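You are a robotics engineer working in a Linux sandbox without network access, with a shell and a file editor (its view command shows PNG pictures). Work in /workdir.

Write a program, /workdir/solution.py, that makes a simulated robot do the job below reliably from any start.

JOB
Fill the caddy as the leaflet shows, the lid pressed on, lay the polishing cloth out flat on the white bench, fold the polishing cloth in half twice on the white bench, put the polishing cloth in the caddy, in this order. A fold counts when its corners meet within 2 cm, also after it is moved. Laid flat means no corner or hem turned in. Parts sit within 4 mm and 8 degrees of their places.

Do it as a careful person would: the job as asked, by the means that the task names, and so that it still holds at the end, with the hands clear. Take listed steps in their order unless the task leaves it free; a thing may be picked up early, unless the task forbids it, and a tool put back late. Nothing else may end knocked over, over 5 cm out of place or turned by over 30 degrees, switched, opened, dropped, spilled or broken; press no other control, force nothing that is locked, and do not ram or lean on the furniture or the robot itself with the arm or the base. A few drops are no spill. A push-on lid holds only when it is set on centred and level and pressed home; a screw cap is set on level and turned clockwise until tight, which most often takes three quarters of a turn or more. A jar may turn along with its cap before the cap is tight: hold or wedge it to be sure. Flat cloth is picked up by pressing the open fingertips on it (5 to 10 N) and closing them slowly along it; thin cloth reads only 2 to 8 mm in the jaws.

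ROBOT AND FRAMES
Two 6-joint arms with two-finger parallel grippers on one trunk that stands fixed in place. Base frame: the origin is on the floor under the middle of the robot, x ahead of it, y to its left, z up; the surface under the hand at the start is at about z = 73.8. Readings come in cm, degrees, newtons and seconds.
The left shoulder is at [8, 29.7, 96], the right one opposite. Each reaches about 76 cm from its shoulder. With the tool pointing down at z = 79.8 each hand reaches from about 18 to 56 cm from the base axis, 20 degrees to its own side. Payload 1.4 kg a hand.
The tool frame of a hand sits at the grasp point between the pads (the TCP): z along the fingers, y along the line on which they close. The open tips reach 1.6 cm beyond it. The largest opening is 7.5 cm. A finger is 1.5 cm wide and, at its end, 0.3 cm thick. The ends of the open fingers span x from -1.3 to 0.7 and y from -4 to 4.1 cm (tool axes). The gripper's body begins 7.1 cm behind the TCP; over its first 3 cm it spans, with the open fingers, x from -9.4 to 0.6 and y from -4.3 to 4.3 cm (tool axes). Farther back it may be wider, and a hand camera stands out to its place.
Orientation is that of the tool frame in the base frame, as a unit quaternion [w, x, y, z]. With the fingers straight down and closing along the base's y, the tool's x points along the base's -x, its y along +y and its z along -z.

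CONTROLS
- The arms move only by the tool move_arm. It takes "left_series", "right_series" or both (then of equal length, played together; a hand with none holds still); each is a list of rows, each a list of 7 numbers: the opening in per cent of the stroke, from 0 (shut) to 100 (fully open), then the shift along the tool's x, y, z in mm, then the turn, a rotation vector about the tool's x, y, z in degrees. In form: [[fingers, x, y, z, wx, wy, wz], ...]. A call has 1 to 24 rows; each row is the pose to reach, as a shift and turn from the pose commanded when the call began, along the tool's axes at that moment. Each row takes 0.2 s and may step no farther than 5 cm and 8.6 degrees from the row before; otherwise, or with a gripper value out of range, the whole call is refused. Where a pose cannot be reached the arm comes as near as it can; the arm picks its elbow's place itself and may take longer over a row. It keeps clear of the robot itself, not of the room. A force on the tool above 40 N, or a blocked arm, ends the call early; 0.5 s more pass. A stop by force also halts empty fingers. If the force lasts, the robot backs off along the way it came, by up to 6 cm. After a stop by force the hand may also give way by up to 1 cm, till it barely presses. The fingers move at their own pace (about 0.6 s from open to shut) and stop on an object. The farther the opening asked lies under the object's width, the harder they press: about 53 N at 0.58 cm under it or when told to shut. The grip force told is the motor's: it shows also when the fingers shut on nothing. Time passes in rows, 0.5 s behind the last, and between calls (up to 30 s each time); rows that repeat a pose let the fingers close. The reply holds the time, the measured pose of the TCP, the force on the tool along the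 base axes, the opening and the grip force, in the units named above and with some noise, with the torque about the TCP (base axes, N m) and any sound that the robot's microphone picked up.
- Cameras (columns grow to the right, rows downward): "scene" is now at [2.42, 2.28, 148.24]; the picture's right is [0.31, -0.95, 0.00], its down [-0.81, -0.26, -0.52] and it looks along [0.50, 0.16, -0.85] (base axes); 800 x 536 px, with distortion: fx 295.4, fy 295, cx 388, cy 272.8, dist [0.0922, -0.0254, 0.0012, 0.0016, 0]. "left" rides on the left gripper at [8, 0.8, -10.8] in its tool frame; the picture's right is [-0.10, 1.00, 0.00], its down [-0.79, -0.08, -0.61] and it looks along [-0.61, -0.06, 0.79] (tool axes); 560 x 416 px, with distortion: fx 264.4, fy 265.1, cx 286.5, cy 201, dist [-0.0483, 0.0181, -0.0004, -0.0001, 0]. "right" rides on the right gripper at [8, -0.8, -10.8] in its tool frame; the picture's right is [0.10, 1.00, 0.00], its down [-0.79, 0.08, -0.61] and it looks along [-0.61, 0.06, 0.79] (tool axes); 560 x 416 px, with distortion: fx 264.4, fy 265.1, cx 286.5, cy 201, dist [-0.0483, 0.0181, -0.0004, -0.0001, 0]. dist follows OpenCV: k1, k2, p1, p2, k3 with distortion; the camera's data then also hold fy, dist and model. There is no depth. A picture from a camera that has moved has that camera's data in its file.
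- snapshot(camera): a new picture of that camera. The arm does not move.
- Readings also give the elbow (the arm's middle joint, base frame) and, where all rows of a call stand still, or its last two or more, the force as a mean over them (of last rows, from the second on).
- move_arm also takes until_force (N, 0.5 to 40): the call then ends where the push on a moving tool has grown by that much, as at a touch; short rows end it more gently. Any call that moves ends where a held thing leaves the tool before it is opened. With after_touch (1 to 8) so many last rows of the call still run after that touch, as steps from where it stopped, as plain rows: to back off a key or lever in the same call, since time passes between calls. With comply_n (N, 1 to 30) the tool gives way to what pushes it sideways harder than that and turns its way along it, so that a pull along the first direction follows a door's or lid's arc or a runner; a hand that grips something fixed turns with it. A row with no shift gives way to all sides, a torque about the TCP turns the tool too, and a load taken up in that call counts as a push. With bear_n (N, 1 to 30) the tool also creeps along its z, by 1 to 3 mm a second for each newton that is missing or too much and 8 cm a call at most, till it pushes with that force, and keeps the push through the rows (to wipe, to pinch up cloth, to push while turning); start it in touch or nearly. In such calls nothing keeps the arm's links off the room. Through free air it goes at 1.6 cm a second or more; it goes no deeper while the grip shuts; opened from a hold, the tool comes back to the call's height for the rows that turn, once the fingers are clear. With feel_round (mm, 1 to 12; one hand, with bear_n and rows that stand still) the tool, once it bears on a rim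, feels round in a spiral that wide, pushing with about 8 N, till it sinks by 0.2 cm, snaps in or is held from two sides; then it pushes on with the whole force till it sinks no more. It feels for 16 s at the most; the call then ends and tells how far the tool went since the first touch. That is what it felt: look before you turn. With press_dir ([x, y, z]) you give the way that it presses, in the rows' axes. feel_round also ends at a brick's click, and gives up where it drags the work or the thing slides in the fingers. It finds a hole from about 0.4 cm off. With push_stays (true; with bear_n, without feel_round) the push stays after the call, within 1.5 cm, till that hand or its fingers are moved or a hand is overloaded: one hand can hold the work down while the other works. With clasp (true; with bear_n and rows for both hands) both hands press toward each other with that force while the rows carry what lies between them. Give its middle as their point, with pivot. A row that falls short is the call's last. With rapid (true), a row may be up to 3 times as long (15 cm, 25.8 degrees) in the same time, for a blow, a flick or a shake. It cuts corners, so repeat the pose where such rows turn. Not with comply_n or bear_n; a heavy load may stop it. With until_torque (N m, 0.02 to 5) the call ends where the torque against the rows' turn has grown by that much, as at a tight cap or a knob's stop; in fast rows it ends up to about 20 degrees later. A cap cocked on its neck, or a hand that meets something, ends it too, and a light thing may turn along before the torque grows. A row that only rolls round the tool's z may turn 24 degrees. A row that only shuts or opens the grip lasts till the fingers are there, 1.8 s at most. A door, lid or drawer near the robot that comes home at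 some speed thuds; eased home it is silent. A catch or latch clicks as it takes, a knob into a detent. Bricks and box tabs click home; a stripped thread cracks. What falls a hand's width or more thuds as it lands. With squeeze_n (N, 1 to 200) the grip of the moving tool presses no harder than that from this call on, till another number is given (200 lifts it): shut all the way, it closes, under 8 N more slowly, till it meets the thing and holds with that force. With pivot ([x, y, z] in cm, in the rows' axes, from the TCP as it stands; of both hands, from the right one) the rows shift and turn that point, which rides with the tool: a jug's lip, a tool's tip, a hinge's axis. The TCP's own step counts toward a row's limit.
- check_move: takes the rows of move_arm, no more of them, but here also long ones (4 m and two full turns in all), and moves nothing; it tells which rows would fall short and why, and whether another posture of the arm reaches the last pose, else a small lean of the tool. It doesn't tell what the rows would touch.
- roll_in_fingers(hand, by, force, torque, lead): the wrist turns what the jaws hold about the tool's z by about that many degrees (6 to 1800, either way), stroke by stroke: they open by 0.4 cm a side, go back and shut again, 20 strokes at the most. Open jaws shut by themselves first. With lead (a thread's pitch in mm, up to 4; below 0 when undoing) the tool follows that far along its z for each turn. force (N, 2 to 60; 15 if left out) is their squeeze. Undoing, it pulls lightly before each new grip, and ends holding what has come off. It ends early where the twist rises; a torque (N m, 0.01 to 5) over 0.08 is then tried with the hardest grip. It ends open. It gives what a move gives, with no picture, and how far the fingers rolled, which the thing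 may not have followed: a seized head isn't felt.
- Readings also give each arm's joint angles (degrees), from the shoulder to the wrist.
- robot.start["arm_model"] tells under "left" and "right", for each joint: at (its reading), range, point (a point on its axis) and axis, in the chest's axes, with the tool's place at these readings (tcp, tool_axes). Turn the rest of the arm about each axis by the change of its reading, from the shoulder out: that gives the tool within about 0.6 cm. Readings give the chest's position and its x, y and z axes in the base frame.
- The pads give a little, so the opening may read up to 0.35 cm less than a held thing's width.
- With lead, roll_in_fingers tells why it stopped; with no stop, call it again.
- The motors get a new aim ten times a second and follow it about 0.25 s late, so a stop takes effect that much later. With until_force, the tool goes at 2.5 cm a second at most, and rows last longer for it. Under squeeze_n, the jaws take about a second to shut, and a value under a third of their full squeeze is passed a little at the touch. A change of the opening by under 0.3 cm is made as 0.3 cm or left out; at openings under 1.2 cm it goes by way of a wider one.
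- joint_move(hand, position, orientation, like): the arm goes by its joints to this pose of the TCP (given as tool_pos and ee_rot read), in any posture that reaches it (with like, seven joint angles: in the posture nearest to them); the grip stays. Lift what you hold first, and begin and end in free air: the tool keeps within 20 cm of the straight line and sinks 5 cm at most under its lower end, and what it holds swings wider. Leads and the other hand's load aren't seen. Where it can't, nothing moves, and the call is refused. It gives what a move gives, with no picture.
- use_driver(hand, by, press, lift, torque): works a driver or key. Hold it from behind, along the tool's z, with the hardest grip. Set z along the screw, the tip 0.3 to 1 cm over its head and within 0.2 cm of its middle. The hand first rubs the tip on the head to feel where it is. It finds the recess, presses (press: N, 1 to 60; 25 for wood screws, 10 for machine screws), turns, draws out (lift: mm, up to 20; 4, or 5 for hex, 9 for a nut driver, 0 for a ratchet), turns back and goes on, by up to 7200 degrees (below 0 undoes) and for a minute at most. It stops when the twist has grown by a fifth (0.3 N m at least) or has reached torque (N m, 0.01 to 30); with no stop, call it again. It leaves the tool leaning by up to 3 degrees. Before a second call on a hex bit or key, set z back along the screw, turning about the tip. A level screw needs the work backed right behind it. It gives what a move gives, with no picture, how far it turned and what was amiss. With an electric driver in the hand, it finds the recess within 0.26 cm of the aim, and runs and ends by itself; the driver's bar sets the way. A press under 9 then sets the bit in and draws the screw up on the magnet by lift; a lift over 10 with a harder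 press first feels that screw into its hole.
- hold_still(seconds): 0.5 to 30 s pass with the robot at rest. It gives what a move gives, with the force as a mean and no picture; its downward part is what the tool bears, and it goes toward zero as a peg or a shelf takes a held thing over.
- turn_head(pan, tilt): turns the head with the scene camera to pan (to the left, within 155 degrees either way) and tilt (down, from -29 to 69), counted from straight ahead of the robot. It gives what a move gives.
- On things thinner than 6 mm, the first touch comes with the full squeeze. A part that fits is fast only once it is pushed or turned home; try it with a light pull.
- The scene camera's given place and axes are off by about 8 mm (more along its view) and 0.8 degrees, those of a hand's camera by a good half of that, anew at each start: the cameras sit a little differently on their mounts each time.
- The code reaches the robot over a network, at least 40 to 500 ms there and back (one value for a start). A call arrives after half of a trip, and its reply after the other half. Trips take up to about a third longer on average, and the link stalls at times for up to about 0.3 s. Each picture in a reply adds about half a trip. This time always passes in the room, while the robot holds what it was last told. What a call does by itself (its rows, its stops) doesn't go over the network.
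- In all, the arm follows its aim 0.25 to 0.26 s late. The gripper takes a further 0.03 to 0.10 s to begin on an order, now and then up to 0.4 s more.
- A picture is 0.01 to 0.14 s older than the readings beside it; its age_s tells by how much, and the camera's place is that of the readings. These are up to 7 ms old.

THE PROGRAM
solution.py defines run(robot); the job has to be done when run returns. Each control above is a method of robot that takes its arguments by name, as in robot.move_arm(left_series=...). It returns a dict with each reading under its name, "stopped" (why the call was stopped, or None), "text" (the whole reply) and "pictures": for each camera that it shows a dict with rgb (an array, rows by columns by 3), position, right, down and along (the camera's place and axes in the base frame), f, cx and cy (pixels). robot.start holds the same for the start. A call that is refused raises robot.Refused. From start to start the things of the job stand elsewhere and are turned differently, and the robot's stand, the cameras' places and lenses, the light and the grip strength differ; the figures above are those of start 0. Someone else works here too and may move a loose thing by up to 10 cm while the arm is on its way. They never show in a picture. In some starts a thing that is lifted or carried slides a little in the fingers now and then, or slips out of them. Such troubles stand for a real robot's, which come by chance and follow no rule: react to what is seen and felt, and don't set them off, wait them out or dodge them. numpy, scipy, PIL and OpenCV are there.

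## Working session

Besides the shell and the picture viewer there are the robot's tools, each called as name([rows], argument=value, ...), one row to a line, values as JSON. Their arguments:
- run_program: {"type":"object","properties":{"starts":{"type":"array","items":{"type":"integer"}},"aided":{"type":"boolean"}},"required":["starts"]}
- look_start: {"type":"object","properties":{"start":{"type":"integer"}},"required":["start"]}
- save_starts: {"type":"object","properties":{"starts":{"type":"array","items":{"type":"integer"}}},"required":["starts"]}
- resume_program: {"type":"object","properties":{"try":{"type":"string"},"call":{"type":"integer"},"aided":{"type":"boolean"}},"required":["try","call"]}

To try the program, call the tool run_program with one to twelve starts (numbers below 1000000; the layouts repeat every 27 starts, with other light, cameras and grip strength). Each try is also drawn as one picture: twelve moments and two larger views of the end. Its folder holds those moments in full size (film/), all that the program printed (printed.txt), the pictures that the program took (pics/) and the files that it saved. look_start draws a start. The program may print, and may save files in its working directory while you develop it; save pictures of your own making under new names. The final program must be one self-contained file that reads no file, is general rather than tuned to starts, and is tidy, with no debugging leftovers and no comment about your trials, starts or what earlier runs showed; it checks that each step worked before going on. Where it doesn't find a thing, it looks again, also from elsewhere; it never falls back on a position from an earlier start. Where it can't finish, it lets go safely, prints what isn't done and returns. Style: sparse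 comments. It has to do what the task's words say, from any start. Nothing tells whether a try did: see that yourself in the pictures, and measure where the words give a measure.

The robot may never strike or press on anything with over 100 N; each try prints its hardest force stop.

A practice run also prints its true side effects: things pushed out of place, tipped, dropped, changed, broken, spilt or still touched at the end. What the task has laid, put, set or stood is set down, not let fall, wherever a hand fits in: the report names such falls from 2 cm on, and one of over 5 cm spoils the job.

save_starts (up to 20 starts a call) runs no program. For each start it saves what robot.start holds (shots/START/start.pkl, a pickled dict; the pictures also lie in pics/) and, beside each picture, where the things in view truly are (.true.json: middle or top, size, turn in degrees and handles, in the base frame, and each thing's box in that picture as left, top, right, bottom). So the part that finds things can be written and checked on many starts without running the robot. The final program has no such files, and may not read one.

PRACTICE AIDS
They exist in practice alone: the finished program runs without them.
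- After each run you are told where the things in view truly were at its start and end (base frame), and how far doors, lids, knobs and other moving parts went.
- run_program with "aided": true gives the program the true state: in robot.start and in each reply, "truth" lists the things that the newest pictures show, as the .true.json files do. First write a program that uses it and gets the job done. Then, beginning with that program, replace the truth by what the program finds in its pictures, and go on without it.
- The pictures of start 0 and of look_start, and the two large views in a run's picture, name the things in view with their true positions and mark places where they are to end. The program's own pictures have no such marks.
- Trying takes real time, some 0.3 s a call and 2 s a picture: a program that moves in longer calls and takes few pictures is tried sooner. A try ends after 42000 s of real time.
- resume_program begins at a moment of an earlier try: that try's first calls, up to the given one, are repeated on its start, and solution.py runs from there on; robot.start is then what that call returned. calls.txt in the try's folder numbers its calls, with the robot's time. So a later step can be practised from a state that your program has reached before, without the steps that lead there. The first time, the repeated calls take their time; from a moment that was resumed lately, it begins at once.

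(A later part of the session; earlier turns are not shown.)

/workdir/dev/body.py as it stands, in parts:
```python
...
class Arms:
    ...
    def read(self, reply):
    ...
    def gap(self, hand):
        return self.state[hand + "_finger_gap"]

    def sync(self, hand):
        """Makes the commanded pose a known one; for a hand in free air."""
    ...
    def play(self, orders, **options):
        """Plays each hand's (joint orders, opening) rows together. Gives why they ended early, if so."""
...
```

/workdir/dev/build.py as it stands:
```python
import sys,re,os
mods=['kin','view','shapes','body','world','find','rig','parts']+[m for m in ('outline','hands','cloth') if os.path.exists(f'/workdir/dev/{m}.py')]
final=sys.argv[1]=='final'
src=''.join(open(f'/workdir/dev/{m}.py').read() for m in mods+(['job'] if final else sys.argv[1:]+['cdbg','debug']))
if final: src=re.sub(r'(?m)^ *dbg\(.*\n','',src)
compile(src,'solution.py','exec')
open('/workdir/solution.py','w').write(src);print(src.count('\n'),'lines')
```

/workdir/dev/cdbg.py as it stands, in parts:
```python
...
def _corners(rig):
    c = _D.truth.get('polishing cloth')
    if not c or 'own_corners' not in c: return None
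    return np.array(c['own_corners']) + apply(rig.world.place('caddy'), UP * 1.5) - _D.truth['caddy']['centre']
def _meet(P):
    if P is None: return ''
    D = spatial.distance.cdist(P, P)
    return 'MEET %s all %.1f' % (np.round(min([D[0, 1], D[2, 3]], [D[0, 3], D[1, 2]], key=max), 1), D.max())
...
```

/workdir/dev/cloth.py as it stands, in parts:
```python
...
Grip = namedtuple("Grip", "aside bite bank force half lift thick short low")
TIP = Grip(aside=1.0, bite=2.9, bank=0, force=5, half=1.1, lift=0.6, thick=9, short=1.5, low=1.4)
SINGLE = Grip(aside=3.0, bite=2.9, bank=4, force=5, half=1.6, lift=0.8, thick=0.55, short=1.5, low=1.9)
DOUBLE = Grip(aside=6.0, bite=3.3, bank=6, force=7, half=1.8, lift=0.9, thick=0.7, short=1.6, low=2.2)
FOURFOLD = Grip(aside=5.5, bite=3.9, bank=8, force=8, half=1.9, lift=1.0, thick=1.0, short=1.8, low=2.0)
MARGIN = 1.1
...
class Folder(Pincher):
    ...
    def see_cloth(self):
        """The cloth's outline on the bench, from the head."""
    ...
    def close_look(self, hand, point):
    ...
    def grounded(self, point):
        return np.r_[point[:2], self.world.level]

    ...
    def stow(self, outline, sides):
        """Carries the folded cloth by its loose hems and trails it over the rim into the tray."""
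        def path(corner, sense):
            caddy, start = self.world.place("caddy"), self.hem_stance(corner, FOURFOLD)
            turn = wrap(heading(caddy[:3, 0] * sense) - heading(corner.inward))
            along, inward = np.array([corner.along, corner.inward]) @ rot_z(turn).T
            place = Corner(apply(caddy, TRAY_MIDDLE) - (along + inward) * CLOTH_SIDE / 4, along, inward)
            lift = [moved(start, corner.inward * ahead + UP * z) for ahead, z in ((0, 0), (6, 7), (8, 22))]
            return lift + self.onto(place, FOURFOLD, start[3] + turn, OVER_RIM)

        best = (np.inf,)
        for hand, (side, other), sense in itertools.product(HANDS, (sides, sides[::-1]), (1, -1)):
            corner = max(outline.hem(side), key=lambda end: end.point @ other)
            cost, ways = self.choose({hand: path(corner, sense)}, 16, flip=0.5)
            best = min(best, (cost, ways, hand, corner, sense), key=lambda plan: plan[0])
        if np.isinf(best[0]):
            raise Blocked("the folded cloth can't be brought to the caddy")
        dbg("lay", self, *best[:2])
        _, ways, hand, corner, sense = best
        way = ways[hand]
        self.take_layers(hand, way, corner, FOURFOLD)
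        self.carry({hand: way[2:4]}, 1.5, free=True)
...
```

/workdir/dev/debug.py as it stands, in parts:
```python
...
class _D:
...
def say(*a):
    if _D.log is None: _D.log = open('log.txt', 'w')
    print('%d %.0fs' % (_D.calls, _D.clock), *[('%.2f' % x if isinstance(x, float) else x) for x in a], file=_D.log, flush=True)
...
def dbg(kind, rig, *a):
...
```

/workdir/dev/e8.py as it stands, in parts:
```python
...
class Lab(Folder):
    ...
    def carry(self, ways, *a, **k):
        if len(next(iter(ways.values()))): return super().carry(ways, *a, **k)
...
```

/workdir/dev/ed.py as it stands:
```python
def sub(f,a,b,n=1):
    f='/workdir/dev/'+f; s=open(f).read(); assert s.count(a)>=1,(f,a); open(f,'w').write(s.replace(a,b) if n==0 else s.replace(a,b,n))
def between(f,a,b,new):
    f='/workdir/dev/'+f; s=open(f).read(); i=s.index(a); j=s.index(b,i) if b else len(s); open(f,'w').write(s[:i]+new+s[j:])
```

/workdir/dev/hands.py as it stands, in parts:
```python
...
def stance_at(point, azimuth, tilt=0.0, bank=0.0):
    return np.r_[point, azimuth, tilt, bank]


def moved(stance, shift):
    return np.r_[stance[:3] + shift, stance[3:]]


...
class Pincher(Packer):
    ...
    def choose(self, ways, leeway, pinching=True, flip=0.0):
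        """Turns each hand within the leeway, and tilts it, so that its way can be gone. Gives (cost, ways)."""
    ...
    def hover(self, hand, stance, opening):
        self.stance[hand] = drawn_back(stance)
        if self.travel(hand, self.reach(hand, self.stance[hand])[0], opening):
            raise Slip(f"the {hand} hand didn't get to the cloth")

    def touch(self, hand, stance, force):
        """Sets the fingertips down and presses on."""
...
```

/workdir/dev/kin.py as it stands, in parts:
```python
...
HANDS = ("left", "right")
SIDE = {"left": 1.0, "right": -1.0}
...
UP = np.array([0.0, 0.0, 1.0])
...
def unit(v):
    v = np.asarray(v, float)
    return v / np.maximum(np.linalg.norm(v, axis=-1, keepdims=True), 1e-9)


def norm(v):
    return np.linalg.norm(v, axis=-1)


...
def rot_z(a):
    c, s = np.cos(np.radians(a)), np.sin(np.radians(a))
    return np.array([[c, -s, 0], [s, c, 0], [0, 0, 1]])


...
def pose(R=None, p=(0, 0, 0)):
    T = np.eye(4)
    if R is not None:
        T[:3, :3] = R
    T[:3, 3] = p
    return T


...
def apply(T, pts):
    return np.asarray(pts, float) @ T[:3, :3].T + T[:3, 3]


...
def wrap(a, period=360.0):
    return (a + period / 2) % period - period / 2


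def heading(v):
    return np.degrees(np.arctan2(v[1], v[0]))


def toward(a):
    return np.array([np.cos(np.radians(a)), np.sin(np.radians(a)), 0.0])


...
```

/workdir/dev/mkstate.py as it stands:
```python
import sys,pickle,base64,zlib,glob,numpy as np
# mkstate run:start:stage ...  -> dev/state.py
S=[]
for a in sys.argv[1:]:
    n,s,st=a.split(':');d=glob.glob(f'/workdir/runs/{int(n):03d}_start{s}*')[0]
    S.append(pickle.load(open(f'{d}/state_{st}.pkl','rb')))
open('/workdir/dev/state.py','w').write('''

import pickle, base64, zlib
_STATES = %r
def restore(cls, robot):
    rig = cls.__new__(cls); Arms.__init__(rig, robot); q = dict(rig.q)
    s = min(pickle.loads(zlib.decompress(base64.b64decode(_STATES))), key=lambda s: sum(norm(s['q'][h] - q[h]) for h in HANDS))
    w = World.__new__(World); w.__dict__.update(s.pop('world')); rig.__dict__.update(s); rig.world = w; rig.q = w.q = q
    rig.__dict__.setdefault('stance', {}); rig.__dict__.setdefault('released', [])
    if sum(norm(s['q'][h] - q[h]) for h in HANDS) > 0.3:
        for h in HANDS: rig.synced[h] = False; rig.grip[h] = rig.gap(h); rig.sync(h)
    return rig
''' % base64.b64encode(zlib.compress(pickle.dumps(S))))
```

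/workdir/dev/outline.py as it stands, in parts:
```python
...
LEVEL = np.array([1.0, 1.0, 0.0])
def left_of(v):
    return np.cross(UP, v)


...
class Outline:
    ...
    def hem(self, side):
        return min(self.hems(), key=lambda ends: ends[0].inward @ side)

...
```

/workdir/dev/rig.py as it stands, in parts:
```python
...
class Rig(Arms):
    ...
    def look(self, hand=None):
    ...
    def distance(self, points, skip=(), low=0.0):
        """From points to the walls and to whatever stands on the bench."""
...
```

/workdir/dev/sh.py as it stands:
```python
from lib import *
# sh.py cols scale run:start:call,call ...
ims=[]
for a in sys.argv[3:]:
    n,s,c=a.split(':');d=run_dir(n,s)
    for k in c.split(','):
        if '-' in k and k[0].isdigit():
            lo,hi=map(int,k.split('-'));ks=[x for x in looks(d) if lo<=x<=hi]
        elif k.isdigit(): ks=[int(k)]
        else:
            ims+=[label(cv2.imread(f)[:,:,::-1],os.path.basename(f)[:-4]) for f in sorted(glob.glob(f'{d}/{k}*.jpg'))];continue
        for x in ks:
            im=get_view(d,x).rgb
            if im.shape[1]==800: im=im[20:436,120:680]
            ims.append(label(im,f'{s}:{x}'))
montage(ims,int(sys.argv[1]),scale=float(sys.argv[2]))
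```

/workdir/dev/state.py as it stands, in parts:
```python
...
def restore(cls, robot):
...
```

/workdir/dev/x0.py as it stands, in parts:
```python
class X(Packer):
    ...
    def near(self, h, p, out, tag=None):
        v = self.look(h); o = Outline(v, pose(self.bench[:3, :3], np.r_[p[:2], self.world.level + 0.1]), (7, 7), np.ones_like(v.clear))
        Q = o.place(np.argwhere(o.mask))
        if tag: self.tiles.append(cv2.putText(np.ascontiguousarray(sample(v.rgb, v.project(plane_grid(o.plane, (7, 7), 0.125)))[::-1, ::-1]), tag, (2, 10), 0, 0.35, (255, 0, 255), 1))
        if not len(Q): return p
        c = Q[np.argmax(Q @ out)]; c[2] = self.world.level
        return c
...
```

```bash
cd /workdir/dev && cat > e9.py <<'E'


DOUBLING = ((-16, 18), (-6, 12), (4, 2))
def tell(rig, tag, way, hands=('left',), pic=False):
    for h in hands:
        v = rig.look(h)
        if pic: cv2.imwrite('p%03d.jpg' % _D.calls, v.rgb[:, :, ::-1])
    P = _corners(rig); A = np.array([left_of(way), way, UP])
    say('T', tag, rig.gap('left'), rig.gap('right'), *[np.round(A @ (p - rig.grounded(P.mean(0))), 1) for p in P], 'xy %.1f' % spatial.distance.pdist(P[:, :2]).max(), _meet(P))
def fold(rig, o, across, end, sense, again=1):
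    hems = {h: o.hem(across * SIDE[h]) for h in HANDS}
    at = {h: rig.grounded((a.point + b.point) / 2 + a.inward * INSET) for h, (a, b) in hems.items()}
    across = unit(at['left'] - at['right']); half = norm(at['left'] - at['right']) / 2; turn = wrap(heading(end[:3, 1]) - heading(across)); way = end[:3, 0] * sense
    ways = {}
    for h in HANDS:
        az = heading(-across * SIDE[h])
        ways[h] = [stance_at(at[h] + UP * z, az) for z in (0, 17)] + [stance_at(apply(end, [sense * x, SIDE[h] * half, z]), az + turn) for x, z in DOUBLING]
    cost, ways = rig.choose(ways, 10, flip=0.5); dbg('lay', rig, cost, ways)
    st = {}
    for h in HANDS:
        a, b = hems[h]; s = ways[h][0]
        rig.hover(h, moved(s, UP * 8 - a.inward * 4), OPEN); near = rig.close_look(h, s[:3]); fa, fb = near.corner(a), near.corner(b)
        dbg('corner', rig, near, a, fa); dbg('corner', rig, near, b, fb)
        st[h] = moved(s, ((fa or a).point + (fb or b).point - a.point - b.point) * LEVEL / 2)
    for h in HANDS: rig.touch(h, st[h], 7)
    for h in HANDS: ways[h][2:, :3] += end[:3, 1] * SIDE[h] * (norm(st['left'][:3] - st['right'][:3]) / 2 - half)
    rig.play({hand: [(rig.order[hand], gap) for gap in np.linspace(OPEN, HALF, 10)[1:]] for hand in HANDS}, squeeze_n=12); tell(rig, 'half', left_of(across), HANDS, True)
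    rig.carry({h: [moved(st[h], UP * 0.5)] for h in HANDS}, 1.0); rig.play({h: [(rig.order[h], 0.0)] * 2 for h in HANDS}, squeeze_n=7)
    rig.carry({h: [moved(st[h], UP * 3)] for h in HANDS}); [rig.sync(h) for h in HANDS]
    rig.carry({h: [moved(st[h], UP * 17)] for h in HANDS})
    for n in range(again):
        if n: rig.carry({h: [moved(w[-2], UP * 6)] for h, w in ways.items()})
        rig.carry({h: w[2:3] for h, w in ways.items()}); rig.read(rig.robot.hold_still(seconds=1.5)); tell(rig, 'hang', way)
        rig.carry({h: w[3:] for h, w in ways.items()}); tell(rig, 'down', way, HANDS, n == again - 1)
    rig.play({h: [(rig.order[h], 3.0)] * 2 for h in HANDS})
    rig.carry({h: [moved(w[-1], way * 2 + UP * 2), moved(w[-1], -way * 4 + UP * 9 + end[:3, 1] * SIDE[h] * 3)] for h, w in ways.items()}); tell(rig, 'free', way, HANDS[:1], True)
    return -way
def run(robot):
    rig = restore(Folder, robot)
    o = rig.see_cloth(); B = rig.bench
    s1 = fold(rig, o, B[:3, 1], B @ pose(rot_z(50), [18 - 34.8, 48.2 - 36, 0]), -1)
    o = rig.see_cloth(); dbg('cloth', rig, o, [s1])
    s2 = fold(rig, o, s1, B @ pose(rot_z(-10), [20 - 34.8, 48.2 - 42, 0]), 1, 3)
    o = rig.see_cloth(); dbg('cloth', rig, o, [s1, s2])
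    rig.stow(o, [s1, s2]); dbg('end', rig)
INSET, OPEN, HALF, DOWN = 2.0, 7.0, 2.0, 1
E
python - <<'E'
from ed import *
sub('cloth.py','''for hand, (side, other), sense in itertools.product(HANDS, (sides, sides[::-1]), (1, -1)):
            corner = max(outline.hem(side), key=lambda end: end.point @ other)
''','''for hand, corner, sense in itertools.product(HANDS, outline.hem(-sides[1]), (1, -1)):
''')
sub('cloth.py','''self.choose({hand: path(corner, sense)}, 16, flip=0.5)''','''self.choose({hand: path(corner, sense)}, 16, flip=5)''')
sub('cloth.py','FOURFOLD = Grip(aside=5.5','FOURFOLD = Grip(aside=6.8')
sub('cloth.py','SINGLE = Grip(aside=3.0, bite=2.9, bank=4, force=5, half=1.6, lift=0.8','SINGLE = Grip(aside=3.0, bite=3.2, bank=4, force=6.5, half=1.5, lift=0.5')
E
python build.py state e9
```

```text
2679 lines
```

resume_program(try="056_start42", call=336, aided=true)

```text
start 42: the program ran to its end; ended at 770 s after 114 calls; force stops 0; side effects: none; picture: runs/060_start42/film.png
truly, at the start (base frame, cm): caddy middle [42.0, -32.1, 75.8], turned -91.0 degrees; beeswax tin middle [47.7, 8.4, 76.5], turned -109.0 degrees; round wax brush middle [41.1, -14.2, 79.8], turned 171.0 degrees; small oil flask middle [57.3, 1.2, 78.4], turned -19.0 degrees; cork block middle [32.7, -3.9, 76.7], turned -162.0 degrees; tin lid middle [52.4, -6.5, 74.8], turned 87.0 degrees; polishing cloth middle [43.3, 31.1, 76.5], its own corners [[43.6, 26.4, 74.4], [51.1, 28.6, 75.3], [40.0, 34.3, 78.7], [31.0, 33.4, 74.4]], 20% lying open; white bench top [58.6, -1.3, 74.3], turned -89.0 degrees; caddy top [38.0, -32.0, 74.9], turned -91.0 degrees; brush stand middle [51.9, -14.5, 75.5], turned -89.0 degrees
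truly, at the end (base frame, cm): caddy middle [42.0, -32.1, 75.8], turned -91.0 degrees; small oil flask middle [52.8, -35.0, 79.0], turned 10.0 degrees; cork block middle [52.6, -40.2, 77.3], turned 89.0 degrees; tin lid middle [53.0, -25.2, 79.0], turned 48.0 degrees; polishing cloth middle [43.8, 4.7, 74.8], its own corners [[37.8, 14.0, 74.5], [39.4, 12.2, 74.7], [36.7, 11.3, 74.4], [37.4, 11.9, 74.7]], 27% lying open; white bench top [58.6, -1.3, 74.3], turned -89.0 degrees; brush stand middle [51.9, -14.5, 75.5], turned -89.0 degrees; leaflet middle [78.7, 4.7, 87.5], turned -87.0 degrees
<run_path>.Slip: the cloth wasn't gripped
F50 G28 real 551s
```

```bash
cd /workdir/dev && ./lg 60 42 0 120 'follow\|route\| obs \|touch\|STAGE\| inf \|^ \| hold \|stretch' 170 | head -60; python sh.py 4 0.62 60:42:p
```

```text
3 570s lay 0.62 l [23 26]>[ 6 31] roll -84>-6 tilt 0 bank 0 lean 0 r [19 51]>[25 47] roll 48>107 tilt 12 bank 0 lean 0
5 576s corner [0. 0.3] seen-true [-0. -0. -0.]
5 576s corner [-0.1 0.1] seen-true [-0.1 -0.3 -0. ]
7 579s corner [-0.6 0.3] seen-true [-0.7 0.4 -0. ]
7 579s corner [0.3 0.2] seen-true [ 0.1 -0. -0. ]
17 606s T half 1.84 1.94 [-14.6 -12.2 0.1] [ 14.6 -12.1 0.1] [14.8 12. 0.1] [-14.8 12.3 0.1] xy 38.2 MEET [24.4 24.1] all 38.2
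24 619s T hang 0.27 0.27 [-14.6 -0.2 5.2] [14.4 0.1 6.6] [14.8 0.1 6. ] [-14.6 -0.1 6. ] xy 29.4 MEET [0.8 0.7] all 29.4
27 622s T down 0.27 0.27 [-14.6 -0.7 0.1] [14.3 -0.7 0.1] [14.7 0.5 0.3] [-14.5 0.9 0.3] xy 29.4 MEET [1.6 1.3] all 29.4
30 626s T free 2.96 2.96 [-14.5 -0.6 0.1] [14.3 -0.7 0.1] [14.7 0.4 0.3] [-14.5 0.9 0.3] xy 29.2 MEET [1.5 1.2] all 29.2
33 634s CLOTH 1 area 0.50 flaw 0.46 [ 0.6 -0.4 -0.4 0.2] 0.60 0.40 open 0.52 [0.1 0.1 0.3 0.3] MEET [1.5 1.2] all 29.2
33 634s lay 2.44 l [21 32]>[25 37] roll 75>107 tilt -35 bank 0 lean 0 r [15 40]>[23 48] roll 6>46 tilt 46 bank 0 lean 0
35 639s corner [0.7 0.1] seen-true [ 0.5 -0.2 -0. ]
35 639s corner [-0.8 0.2] seen-true [-1. -0.1 -0. ]
37 642s corner [-0.4 0.3] seen-true [ -1. -13. -0.2]
37 642s corner [-0. 0.5] seen-true [ -0.6 -12.5 -0.2]
48 660s T half 1.97 1.90 [-1. 12. 0.1] [ -0.3 -11.8 0.1] [ 0.8 -12.3 0.3] [ 0.5 12.1 0.3] xy 24.4 MEET [1.5 1.3] all 24.4
55 672s T hang 0.48 0.41 [ 1.3 -1.1 5.6] [0.5 0.7 6.2] [-1.1 1.3 4.6] [-0.7 -0.8 5.5] xy 3.4 MEET [2.1 2.3] all 3.6
58 676s T down 0.48 0.41 [ 1.6 -0.8 0.1] [0.2 2.6 0.4] [-1.5 -0.8 0.1] [-0.3 -1. 0.3] xy 3.8 MEET [3.7 1.2] all 3.8
62 682s T hang 0.48 0.41 [ 1.4 -0.8 5.7] [0.4 0.6 6.3] [-1. 0.7 4.6] [-0.7 -0.5 5.6] xy 2.8 MEET [1.8 1.6] all 3.0
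65 686s T down 0.48 0.41 [ 1.7 -0.4 0.1] [-0.2 1.6 0.3] [-1.3 -0.7 0.1] [-0.2 -0.6 0.3] xy 3.0 MEET [2. 2.6] all 3.0
69 693s T hang 0.48 0.41 [ 1.4 -1. 5.7] [0.4 0.7 6.3] [-1. 0.9 4.7] [-0.8 -0.6 5.6] xy 3.0 MEET [2.1 1.7] all 3.2
72 696s T down 0.48 0.41 [ 1.7 -0.5 0.1] [0. 2. 0.2] [-1.3 -0.9 0.1] [-0.4 -0.6 0.3] xy 3.2 MEET [3. 0.9] all 3.2
75 701s T free 2.96 3.03 [ 1.6 -0.5 0.1] [-0. 2. 0.2] [-1.2 -0.9 0.1] [-0.4 -0.6 0.3] xy 3.1 MEET [3. 0.9] all 3.1
78 710s CLOTH 2 area 0.28 flaw 1.44 [ 1.9 -0.2 0.7 1.2] 1.10 0.80 open 0.28 [0.1 0.2 0.1 0.3] MEET [3. 0.9] all 3.1
78 710s lay 1.01 r [27 44]>[13 84] roll 46>12 tilt 24 bank 40 lean 0
80 718s corner [-0.1 2.1] seen-true [-13.8 -11. -0.1]
88 735s pinch right 1.9/0 1.22 [82. 24. 8.]
92 738s corner [0.7 1. ] seen-true [-13.3 -12.6 -0.2]
100 750s pinch right 1.8/1 1.22 [82. 24. 8.]
104 754s corner [0.9 0.7] seen-true [-13.4 -12.8 -0.3]
111 766s pinch right 1.8/1 1.33 [82. 24. 8.]
114 770s Traceback (most recent call last):
<run_path>.Slip: the cloth wasn't gripped
```

View /workdir/v/a.png

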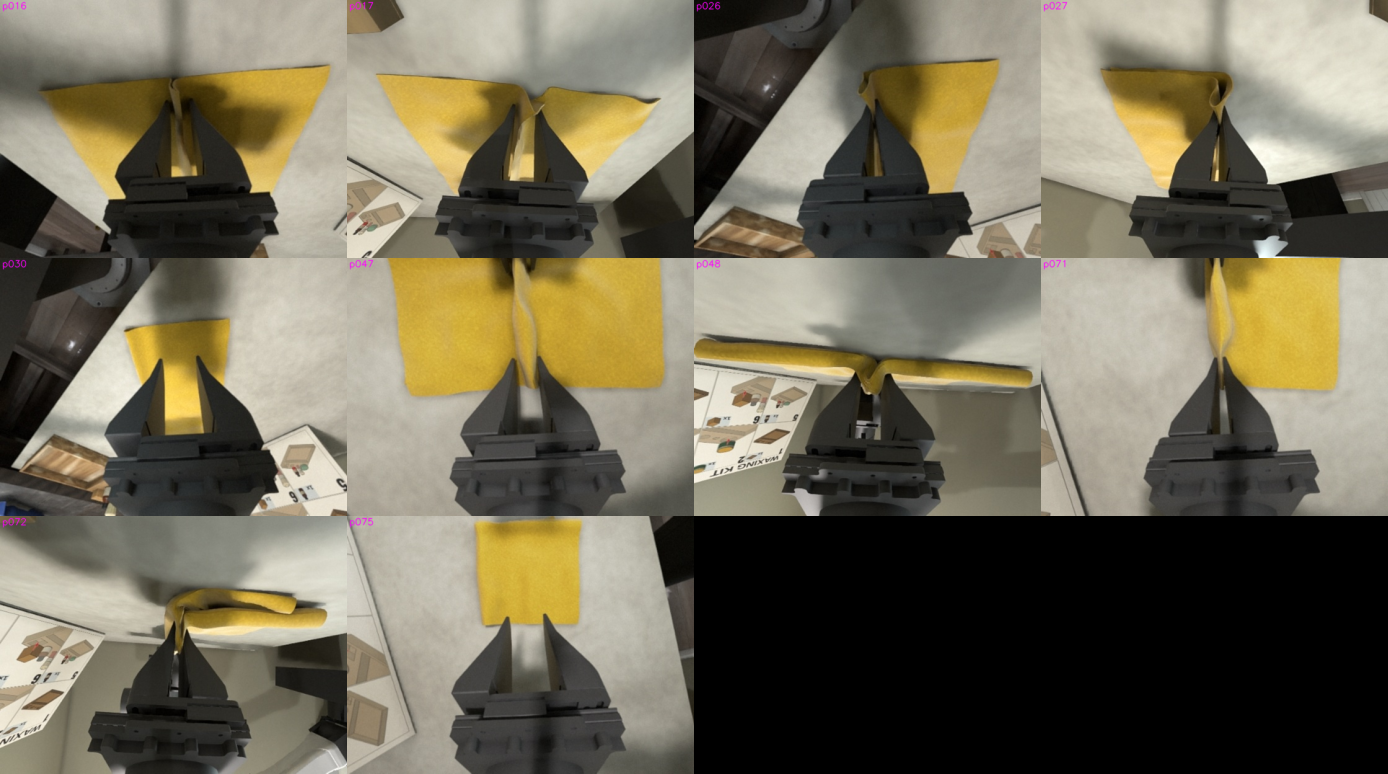

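```bash
cd /workdir/dev && python - <<'E'
from ed import *
between('e9.py','    for n in range(again):','    rig.play({h: [(rig.order[h], 3.0)]','''    half = norm(st['left'][:3] - st['right'][:3]) / 2
    for n, (end, sense, name) in enumerate(again):
        way = end[:3, 0] * sense; turn = wrap(heading(end[:3, 1]) - heading(across)); course, step = COURSES[name]
        ways = {h: [stance_at(apply(end, [sense * x, SIDE[h] * half, z]), s[3] + turn, s[4], b * np.sign(left_of(toward(s[3] + turn)) @ -way)) for x, z, b in course] for h, s in st.items()}
        if n: rig.carry({h: [np.r_[rig.stance[h][:3] + UP * 15 - last * 7, rig.stance[h][3:5], 0]] for h in HANDS})
        rig.carry({h: w[:1] for h, w in ways.items()}); rig.read(rig.robot.hold_still(seconds=1.5)); last = way
        if not n: tell(rig, 'hang', way)
        rig.carry({h: w[1:] for h, w in ways.items()}, step); tell(rig, '%s%+d' % (name, sense), way, HANDS[1:], True)
''')
between('e9.py','    s1 = fold',None,'''    def E(a, d, l): return B @ pose(rot_z(a), [d - 34.8, 48.2 - l, 0])
    s1 = fold(rig, o, B[:3, 1], E(50, 18, 36), -1, [(E(0, 20 + 3 * s, 38), s, n) for n, s in (('A', -1), ('A', 1), ('B', -1), ('C', 1), ('C', -1), ('D', 1), ('D', -1))] + [(E(50, 18, 36), -1, 'B')])
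    o = rig.see_cloth(); dbg('cloth', rig, o, [s1]); dbg('stage', rig, 'once')
    s2 = fold(rig, o, s1, E(-10, 20, 42), 1, [(E(-15, 19 + 3 * s, 42), s, n) for n, s in (('A', -1), ('A', 1), ('B', -1), ('C', 1), ('C', -1), ('D', 1), ('D', -1), ('A', 1))])
    o = rig.see_cloth(); dbg('cloth', rig, o, [s1, s2]); dbg('stage', rig, 'twice')
INSET, OPEN, HALF, DOWN = 2.0, 7.0, 2.0, 1
COURSES = dict(A=(((-18, 14.5, 0), (3, 1.5, 0), (6, 1.5, 0)), 1.5), B=(((-18, 14.5, 0), (-10, 10, 0), (3, 1.5, 40), (6, 1.5, 40)), 1.5),
               C=(((-18, 14, 0), (-6, 10, 0), (0, 6, 0), (6, 3, 0)), 1.5), D=(((-18, 16, 0), (-12, 13, 0), (2, 1.5, 0), (6, 1.5, 0)), 2.6))
''')
E
python build.py state e9
```

```text
2685 lines
```

resume_program(try="056_start42", call=336, aided=true)

```text
start 42: the program ran to its end; ended at 849 s after 133 calls; force stops 0; side effects: none; picture: runs/061_start42/film.png
truly, at the start (base frame, cm): caddy middle [42.0, -32.1, 75.8], turned -91.0 degrees; beeswax tin middle [47.7, 8.4, 76.5], turned -109.0 degrees; round wax brush middle [41.1, -14.2, 79.8], turned 171.0 degrees; small oil flask middle [57.3, 1.2, 78.4], turned -19.0 degrees; cork block middle [32.7, -3.9, 76.7], turned -162.0 degrees; tin lid middle [52.4, -6.5, 74.8], turned 87.0 degrees; polishing cloth middle [43.3, 31.1, 76.5], its own corners [[43.6, 26.4, 74.4], [51.1, 28.6, 75.3], [40.0, 34.3, 78.7], [31.0, 33.4, 74.4]], 20% lying open; white bench top [58.6, -1.3, 74.3], turned -89.0 degrees; caddy top [38.0, -32.0, 74.9], turned -91.0 degrees; brush stand middle [51.9, -14.5, 75.5], turned -89.0 degrees
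truly, at the end (base frame, cm): caddy middle [42.0, -32.1, 75.8], turned -91.0 degrees; beeswax tin middle [53.0, -25.2, 77.1], turned -140.0 degrees; round wax brush middle [52.7, -30.4, 80.4], turned 150.0 degrees; small oil flask middle [52.8, -35.0, 79.0], turned 10.0 degrees; cork block middle [52.6, -40.2, 77.3], turned 89.0 degrees; tin lid middle [53.0, -25.2, 79.0], turned 48.0 degrees; polishing cloth middle [47.2, 3.5, 74.7], its own corners [[43.1, 13.1, 75.4], [43.6, 11.8, 74.7], [40.6, 10.7, 74.4], [43.3, 12.8, 75.2]], 27% lying open; white bench top [58.6, -1.3, 74.3], turned -89.0 degrees; caddy top [38.0, -32.0, 74.9], turned -91.0 degrees
F52 once@69 G28 twice@133 real 1027s
```

```bash
cd /workdir/dev && ./lg 61 42 0 190 'follow\|route\| obs \|touch\| inf \|^ \| hold \|stretch\|corner' 170 | cut -d' ' -f1,3- | head -60; python sh.py 6 0.42 61:42:p
```

```text
3 lay 0.62 l [23 26]>[ 6 31] roll -84>-6 tilt 0 bank 0 lean 0 r [19 51]>[25 47] roll 48>107 tilt 12 bank 0 lean 0
17 T half 1.87 1.94 [-14.8 -12.1 0.1] [ 14.5 -12.3 0.1] [14.9 11.9 0.1] [-14.7 12.5 0.1] xy 38.2 MEET [24.6 24.2] all 38.2
24 T hang 0.24 0.27 [-14.1 -0.6 3.3] [13.8 -0.1 2.7] [14.3 0.7 2.6] [-14. -0. 4.] xy 28.4 MEET [0.9 0.9] all 28.4
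26 T A-1 0.24 0.27 [-14.6 -0.2 1.1] [14.4 -0.4 0.3] [14.9 0.1 0.2] [-14.6 0.5 0.9] xy 29.5 MEET [0.7 0.7] all 29.5
31 T A+1 0.24 0.27 [14.9 0.7 0.2] [-14.6 -0.1 0.3] [-15. -0.6 0.3] [14.7 -0. 0.1] xy 30.0 MEET [0.8 0.7] all 30.0
36 T B-1 0.24 0.27 [-14.8 0.2 1.3] [14.3 -0.4 0.4] [14.9 -0.1 0.3] [-14.5 0.3 1.1] xy 29.7 MEET [0.4 0.7] all 29.7
41 T C+1 0.24 0.27 [15. 0.7 0.2] [-14.6 0. 0.3] [-15. -0.7 0.2] [14.7 -0. 0.1] xy 30.0 MEET [0.8 0.8] all 30.0
46 T C-1 0.24 0.27 [-14.8 -0.4 0.7] [14.4 -0.4 0.2] [14.9 0.3 0.2] [-14.6 0.5 0.6] xy 29.7 MEET [0.9 0.9] all 29.7
51 T D+1 0.24 0.27 [15.1 0.7 0.3] [-14.6 0.2 0.3] [-15.1 -0.5 0.1] [14.7 -0.3 0.1] xy 30.2 MEET [1.1 0.9] all 30.2
56 T D-1 0.24 0.27 [-14.8 -0.1 0.9] [14.5 -0.5 0.3] [15. -0.1 0.2] [-14.7 0.6 0.7] xy 29.8 MEET [0.7 0.6] all 29.8
60 ! {'left': "row 18 (row 18: the arm would meet the robot's body; short by 0.4 cm and 1.0 degrees)"}
61 T B-1 0.24 0.27 [-14.7 -0.3 1.2] [14.6 0.1 0.5] [14.9 0. 0.3] [-14.7 0.2 1. ] xy 29.6 MEET [0.5 0.4] all 29.6
64 T free 3.03 2.96 [-14.7 -0.3 1.2] [14.6 0.1 0.5] [14.9 0. 0.3] [-14.7 0.2 1. ] xy 29.6 MEET [0.5 0.4] all 29.6
69 CLOTH 1 area 0.52 flaw 0.34 [ 0.3 0.3 -0. 0.3] 0.50 0.30 open 0.52 [1.2 0.5 0.3 1. ] MEET [0.5 0.4] all 29.6
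69 STAGE s69
69 STAGE once
69 lay 2.44 l [23 30]>[25 37] roll 70>107 tilt -35 bank 0 lean 0 r [16 39]>[23 48] roll 4>47 tilt 46 bank 0 lean 0
83 T half 1.90 1.94 [-0.4 12.2 1.3] [ 0.2 -11.9 0.4] [ 0.1 -12.3 0.3] [ 0.1 12.1 1. ] xy 24.5 MEET [0.5 0.4] all 24.5
90 T hang 0.48 0.48 [-1.2 1. 3. ] [-0. -0.7 3.4] [ 1.5 -1.2 0.9] [-0.3 1. 2.8] xy 3.4 MEET [0.8 3. ] all 4.0
92 T A-1 0.48 0.48 [-1. 1.5 0.1] [ 0.5 -0.8 0.5] [ 0.9 -1.6 0.1] [-0.4 0.8 0.1] xy 3.6 MEET [0.9 0.9] all 3.6
97 T A+1 0.48 0.48 [1. 0.3 1.4] [-0.3 1. 0.4] [-1.4 -1.7 0.1] [0.7 0.4 1.1] xy 3.1 MEET [0.4 3. ] all 3.4
102 T B-1 0.48 0.48 [-0.9 0.9 0.1] [0.1 0.1 0.6] [ 1.2 -1.7 0.8] [-0.5 0.7 0.1] xy 3.4 MEET [0.4 2.1] all 3.5
107 T C+1 0.48 0.44 [0.9 0.2 1.4] [-0.1 0.9 0.5] [-1.5 -1.5 0.1] [0.8 0.4 1.2] xy 3.0 MEET [0.3 2.8] all 3.2
112 T C-1 0.48 0.44 [-0.9 1.6 0.1] [ 0.3 -0.7 0.5] [ 1.2 -1.8 0.5] [-0.6 0.8 0.1] xy 4.0 MEET [0.9 1.4] all 4.1
117 T D+1 0.48 0.44 [1.3 0.3 1.2] [-0.5 0.9 0.2] [-1.8 -1.7 0.1] [0.9 0.5 1. ] xy 3.7 MEET [0.5 2.9] all 3.8
122 T D-1 0.48 0.48 [-0.8 1.4 0.1] [ 0.1 -0.5 0.3] [ 1.2 -1.9 0.1] [-0.4 1. 0.1] xy 3.8 MEET [0.6 1.8] all 3.8
127 T A+1 0.48 0.44 [1.1 0.3 1.1] [-0.1 1. 0.4] [-1.8 -1.7 0.1] [0.8 0.5 0.9] xy 3.5 MEET [0.4 3.2] all 3.6
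130 T free 2.99 2.96 [1.1 0.2 1.1] [-0.1 1. 0.4] [-1.8 -1.7 0.1] [0.8 0.5 0.9] xy 3.5 MEET [0.4 3.2] all 3.6
133 CLOTH 2 area 0.28 flaw 1.24 [0.5 0.1 1.6 1.3] 1.40 1.10 open 0.27 [1.1 0.4 0.1 0.9] MEET [0.4 3.2] all 3.6
133 STAGE s133
133 STAGE twice
```

View /workdir/v/a.png

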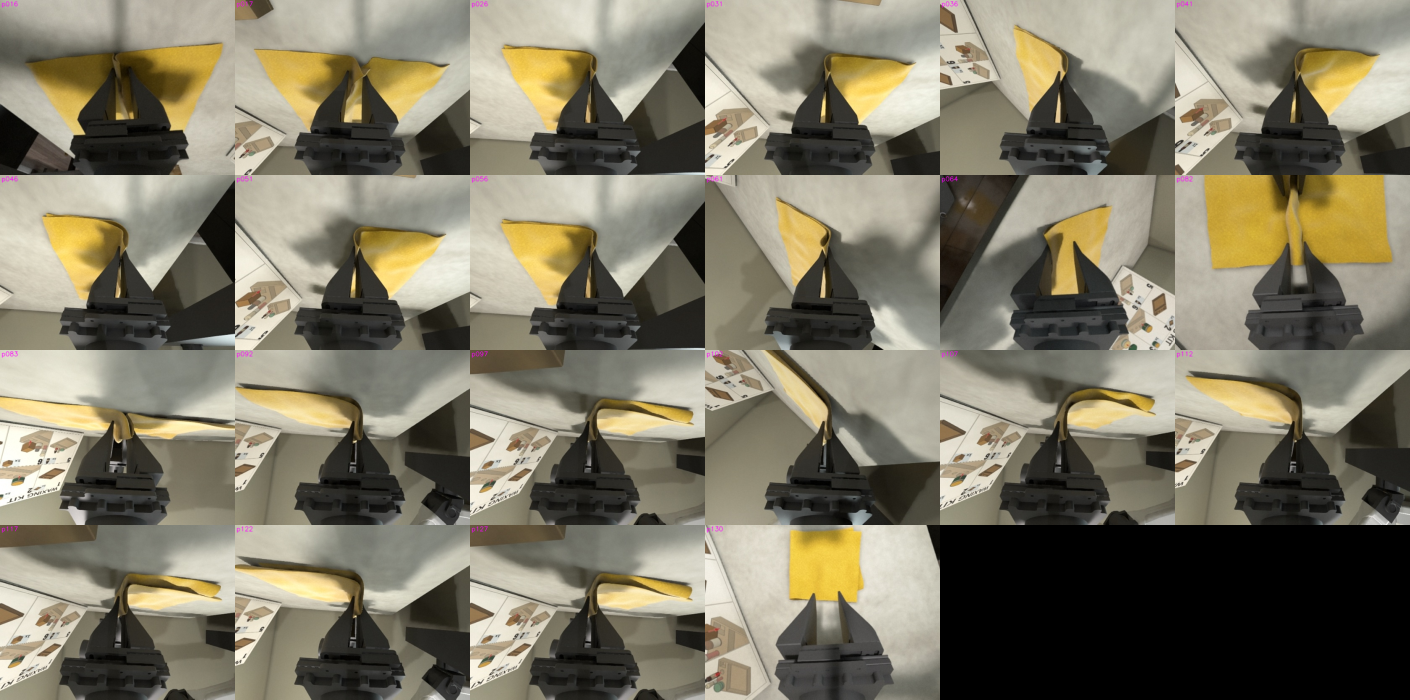

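```bash
cd /workdir/dev && head -3 ../runs/061_start42/calls.txt | cut -c1-200; tail -2 ../runs/061_start42/calls.txt | cut -c1-200; python - <<'E'
from ed import *
between('e9.py',"    rig.carry({h: [moved(st[h], UP * 0.5)]","    half = norm(st",'''    def more(tag):
        if MORE: tell(rig, tag, left_of(across), HANDS[1:], True)
    rig.carry({h: [moved(st[h], UP * LIFT)] for h in HANDS}, 1.0); more('lift'); rig.play({h: [(rig.order[h], 0.0)] * 2 for h in HANDS}, squeeze_n=SQ); more('shut')
    rig.carry({h: [moved(st[h], UP * 3)] for h in HANDS}); [rig.sync(h) for h in HANDS]; more('3')
    if MORE: rig.carry({h: [moved(st[h], UP * 8)] for h in HANDS}); more('8')
    rig.carry({h: [moved(st[h], UP * 17)] for h in HANDS}); more('17')
''')
between('e9.py','    s1 = fold','COURSES = ','''    global MORE
    s1 = fold(rig, o, B[:3, 1], E(50, 19, 36), 1, [(E(50, 19, 36), 1, 'A')])
    o = rig.see_cloth(); dbg('cloth', rig, o, [s1]); rig.sides = [s1]; dbg('stage', rig, 'once'); MORE = 1
    s2 = fold(rig, o, -s1, E(-10, 20, 42), 1, [(E(-15, 19 + 3 * s, 42), s, n) for n, s in (('A', -1), ('A', 1))])
    o = rig.see_cloth(); dbg('cloth', rig, o, [s1, s2]); rig.sides = [s1, s2]; dbg('stage', rig, 'twice')
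INSET, OPEN, HALF, DOWN, MORE, LIFT, SQ = 2.0, 7.0, 2.0, 1, 0, 0.5, 7
''')
E
python build.py state e9
```

```text
1 0.1 s snapshot
2 0.3 s snapshot
3 3.4 s move_arm
468 848.6 s move_arm
469 848.7 s snapshot
2689 lines
```

resume_program(try="056_start42", call=336, aided=true)

```text
start 42: the program ran to its end; ended at 701 s after 74 calls; force stops 0; side effects: none; picture: runs/062_start42/film.png
truly, at the start (base frame, cm): caddy middle [42.0, -32.1, 75.8], turned -91.0 degrees; beeswax tin middle [47.7, 8.4, 76.5], turned -109.0 degrees; round wax brush middle [41.1, -14.2, 79.8], turned 171.0 degrees; small oil flask middle [57.3, 1.2, 78.4], turned -19.0 degrees; cork block middle [32.7, -3.9, 76.7], turned -162.0 degrees; tin lid middle [52.4, -6.5, 74.8], turned 87.0 degrees; polishing cloth middle [43.3, 31.1, 76.5], its own corners [[43.6, 26.4, 74.4], [51.1, 28.6, 75.3], [40.0, 34.3, 78.7], [31.0, 33.4, 74.4]], 20% lying open; white bench top [58.6, -1.3, 74.3], turned -89.0 degrees; caddy top [38.0, -32.0, 74.9], turned -91.0 degrees; brush stand middle [51.9, -14.5, 75.5], turned -89.0 degrees
truly, at the end (base frame, cm): caddy middle [42.0, -32.1, 75.8], turned -91.0 degrees; beeswax tin middle [53.0, -25.2, 77.1], turned -140.0 degrees; round wax brush middle [52.7, -30.4, 80.4], turned 150.0 degrees; small oil flask middle [52.8, -35.0, 79.0], turned 10.0 degrees; cork block middle [52.6, -40.2, 77.3], turned 89.0 degrees; tin lid middle [53.0, -25.2, 79.0], turned 48.0 degrees; polishing cloth middle [47.6, 4.4, 74.9], its own corners [[38.8, -0.6, 74.4], [38.7, 1.7, 74.4], [40.4, -1.7, 74.7], [38.3, 0.2, 74.4]], 27% lying open; white bench top [58.6, -1.3, 74.3], turned -89.0 degrees; caddy top [38.0, -32.0, 74.9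], turned -91.0 degrees
F52 once@33 G28 twice@74 real 366s
```

```bash
cd /workdir/dev && ./lg 62 42 0 190 'follow\|route\| obs \|touch\| inf \|^ \| hold \|stretch\|corner' 170 | cut -d' ' -f1,3- | head -60; python sh.py 4 0.62 62:42:p0[4-9]
```

```text
3 lay 0.62 l [23 26]>[12 25] roll -84>-23 tilt 24 bank 0 lean 0 r [19 51]>[31 41] roll 48>105 tilt 0 bank 0 lean 16
18 T half 1.94 1.97 [-14.7 -12.3 0.1] [ 14.6 -12. 0.1] [14.9 12. 0.1] [-14.8 12.3 0.1] xy 38.3 MEET [24.6 24.1] all 38.3
25 T hang 0.27 0.27 [14.7 0.7 1.3] [-14.3 -0.4 3. ] [-14.9 -0.8 2.9] [14.5 0.5 2. ] xy 29.6 MEET [0.8 0.7] all 29.6
27 T A+1 0.27 0.27 [14.7 -1. 0.1] [-14.5 1.5 0.3] [-14.8 0.8 0.1] [14.6 -1.3 0.2] xy 29.6 MEET [0.4 0.8] all 29.6
30 T free 2.96 2.96 [14.7 -1. 0.1] [-14.5 1.5 0.3] [-14.8 0.8 0.1] [14.6 -1.3 0.1] xy 29.6 MEET [0.4 0.8] all 29.6
33 CLOTH 1 area 0.52 flaw 0.55 [-0.1 0.4 0.7 0.4] 0.50 0.30 open 0.51 [0.1 0.3 0.1 0.1] MEET [0.4 0.8] all 29.6
33 STAGE s33
33 STAGE once
33 lay 2.39 l [24 30]>[25 37] roll 72>107 tilt -35 bank 0 lean 0 r [18 39]>[23 48] roll 8>47 tilt 46 bank 0 lean 0
48 T half 1.84 1.94 [ 0.6 12. 0.1] [ -1.1 -11.8 0.3] [ -0.3 -12.1 0.2] [ 0.8 11.9 0.1] xy 24.1 MEET [0.2 0.8] all 24.1
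50 T lift 1.84 1.90 [ 0.6 12.2 0.1] [ -1. -12. 0.3] [ -0.4 -12.2 0.2] [ 0.8 12. 0.1] xy 24.4 MEET [0.2 0.7] all 24.4
52 T shut 0.37 1.36 [ 0.3 12.2 0.1] [ -0.7 -12.1 0.3] [ 0. -12.3 0.2] [ 0.3 12.2 0.2] xy 24.5 MEET [0.1 0.7] all 24.5
54 T 3 0.37 1.33 [ 0.5 11.3 0.1] [ -0.9 -11.3 0.3] [ -0.1 -11.4 0.2] [ 0.5 11.4 0.2] xy 22.8 MEET [0.1 0.8] all 22.8
56 T 8 0.37 1.33 [0.4 7.4 0.1] [-0.7 -7.3 0.5] [ 0. -7.7 0.3] [0.3 7.6 0.1] xy 15.3 MEET [0.2 0.8] all 15.3
58 T 17 0.37 1.33 [0.8 0.9 5.4] [-1.5 -1.3 3.9] [ 1. -0.8 5.2] [-0.3 1.2 5.2] xy 3.1 MEET [1.1 2.8] all 3.5
61 T hang 0.37 1.33 [0.8 1. 2.9] [-1.6 -1.1 1.7] [ 1.1 -1. 3. ] [-0.3 1.1 2.7] xy 3.2 MEET [1.1 3. ] all 3.4
63 T A-1 0.37 1.33 [0.6 0.8 0.2] [-1.7 -1.4 0.8] [ 0.6 -0.5 0.3] [0.6 1.2 0.1] xy 3.5 MEET [0.4 2.5] all 3.6
68 T A+1 0.37 1.33 [-0.6 -0.1 0.1] [ 1.6 -0.8 0.1] [-1.3 1.7 0.4] [ 0.2 -0.8 0.1] xy 3.8 MEET [2.3 2.9] all 3.8
71 T free 2.99 3.03 [-0.5 -0.1 0.1] [ 1.7 -0.8 0.1] [-1.2 1.7 0.4] [ 0.1 -0.8 0.1] xy 3.8 MEET [2.3 2.8] all 3.8
74 CLOTH 2 area 0.28 flaw 0.88 [1.1 0. 0.9 1.1] 1.00 0.70 open 0.27 [0.1 0.1 0.4 0.1] MEET [2.3 2.8] all 3.8
74 STAGE s74
74 STAGE twice
```

View /workdir/v/a.png

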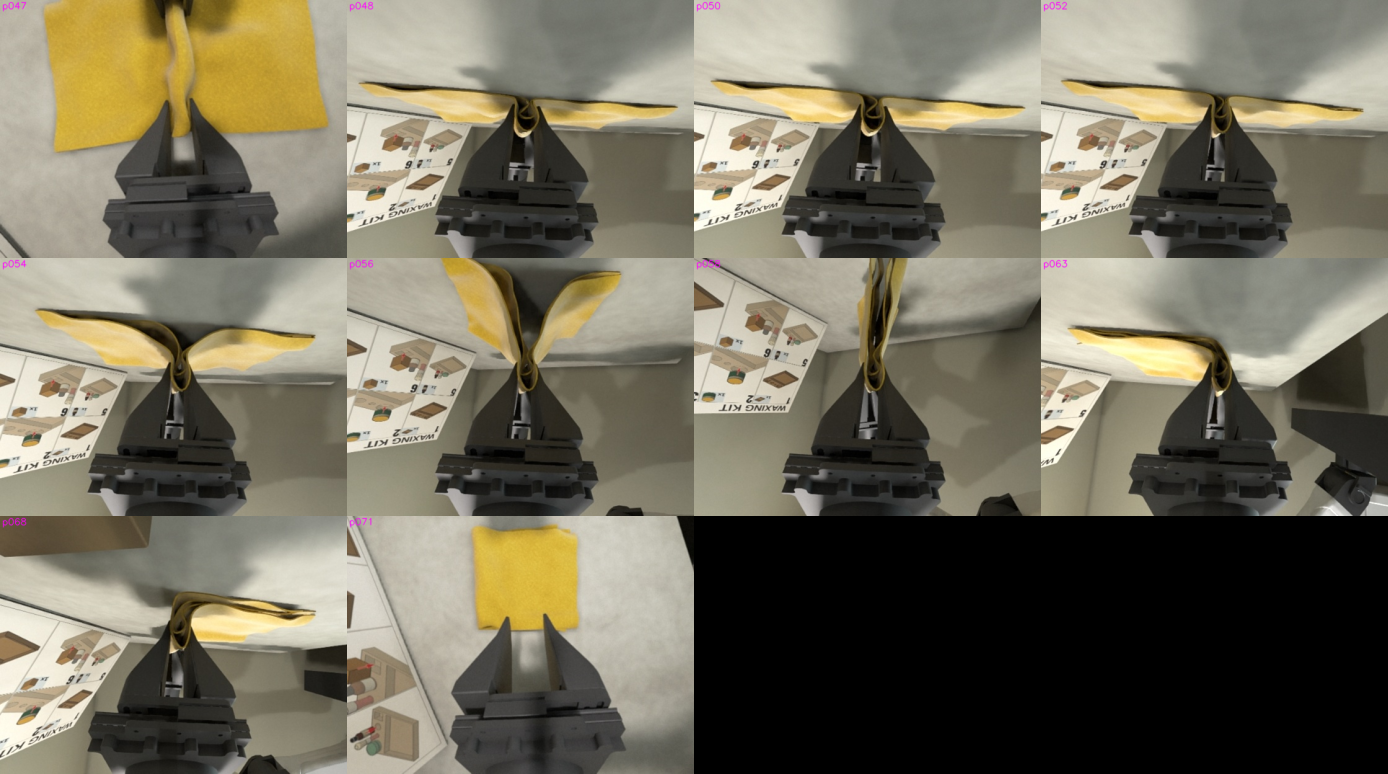

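```bash
cd /workdir/dev && python mkstate.py 62:42:once 56:42:s336 && cat > e10.py <<'E'

def run(robot):
    rig = restore(Folder, robot); B = rig.bench
    def E(a, d, l): return B @ pose(rot_z(a), [d - 34.8, 48.2 - l, 0])
    o = rig.see_cloth(); s1, = rig.sides
    s2 = fold(rig, o, -s1, E(-10, 20, 42), 1, [(E(-15, 19 + 3 * s, 42), s, n) for n, s in (('A', -1), ('A', 1))])
    o = rig.see_cloth(); dbg('cloth', rig, o, [s1, s2]); rig.sides = [s1, s2]; dbg('stage', rig, 'twice')
INSET, OPEN, HALF, DOWN, MORE, LIFT, SQ = 2.0, 6.4, 2.9, 1, 1, 0.4, 7
E
cat > tl <<'E'
#!/bin/bash
cd /workdir/dev; ./lg $1 ${2:-42} 0 990 'follow\|route\| obs \|touch\| inf \|^ \| hold \|stretch\|corner\|STAGE' 170 | cut -d' ' -f1,3- | sed 's/\[ /[/g; s/ \]/]/g' | head -60
E
chmod +x tl; python build.py state e9 e10
```

```text
2697 lines
```

resume_program(try="062_start42", call=369, aided=true)

```text
start 42: the program ran to its end; ended at 716 s after 43 calls; force stops 0; side effects: none; picture: runs/063_start42/film.png
truly, at the start (base frame, cm): caddy middle [42.0, -32.1, 75.8], turned -91.0 degrees; beeswax tin middle [47.7, 8.4, 76.5], turned -109.0 degrees; round wax brush middle [41.1, -14.2, 79.8], turned 171.0 degrees; small oil flask middle [57.3, 1.2, 78.4], turned -19.0 degrees; cork block middle [32.7, -3.9, 76.7], turned -162.0 degrees; tin lid middle [52.4, -6.5, 74.8], turned 87.0 degrees; polishing cloth middle [43.3, 31.1, 76.5], its own corners [[43.6, 26.4, 74.4], [51.1, 28.6, 75.3], [40.0, 34.3, 78.7], [31.0, 33.4, 74.4]], 20% lying open; white bench top [58.6, -1.3, 74.3], turned -89.0 degrees; caddy top [38.0, -32.0, 74.9], turned -91.0 degrees; brush stand middle [51.9, -14.5, 75.5], turned -89.0 degrees
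truly, at the end (base frame, cm): caddy middle [42.0, -32.1, 75.8], turned -91.0 degrees; beeswax tin middle [53.0, -25.2, 77.1], turned -140.0 degrees; round wax brush middle [52.7, -30.4, 80.4], turned 150.0 degrees; small oil flask middle [52.8, -35.0, 79.0], turned 10.0 degrees; cork block middle [52.6, -40.2, 77.3], turned 89.0 degrees; tin lid middle [53.0, -25.2, 79.0], turned 48.0 degrees; polishing cloth middle [46.8, 3.9, 74.7], its own corners [[38.3, -2.7, 74.4], [39.0, 0.1, 74.4], [39.8, -1.5, 74.4], [38.4, -2.1, 74.5]], 28% lying open; white bench top [58.6, -1.3, 74.3], turned -89.0 degrees; caddy top [38.0, -32.0, 74.9], turned -91.0 degrees
G28 twice@43 real 237s
```

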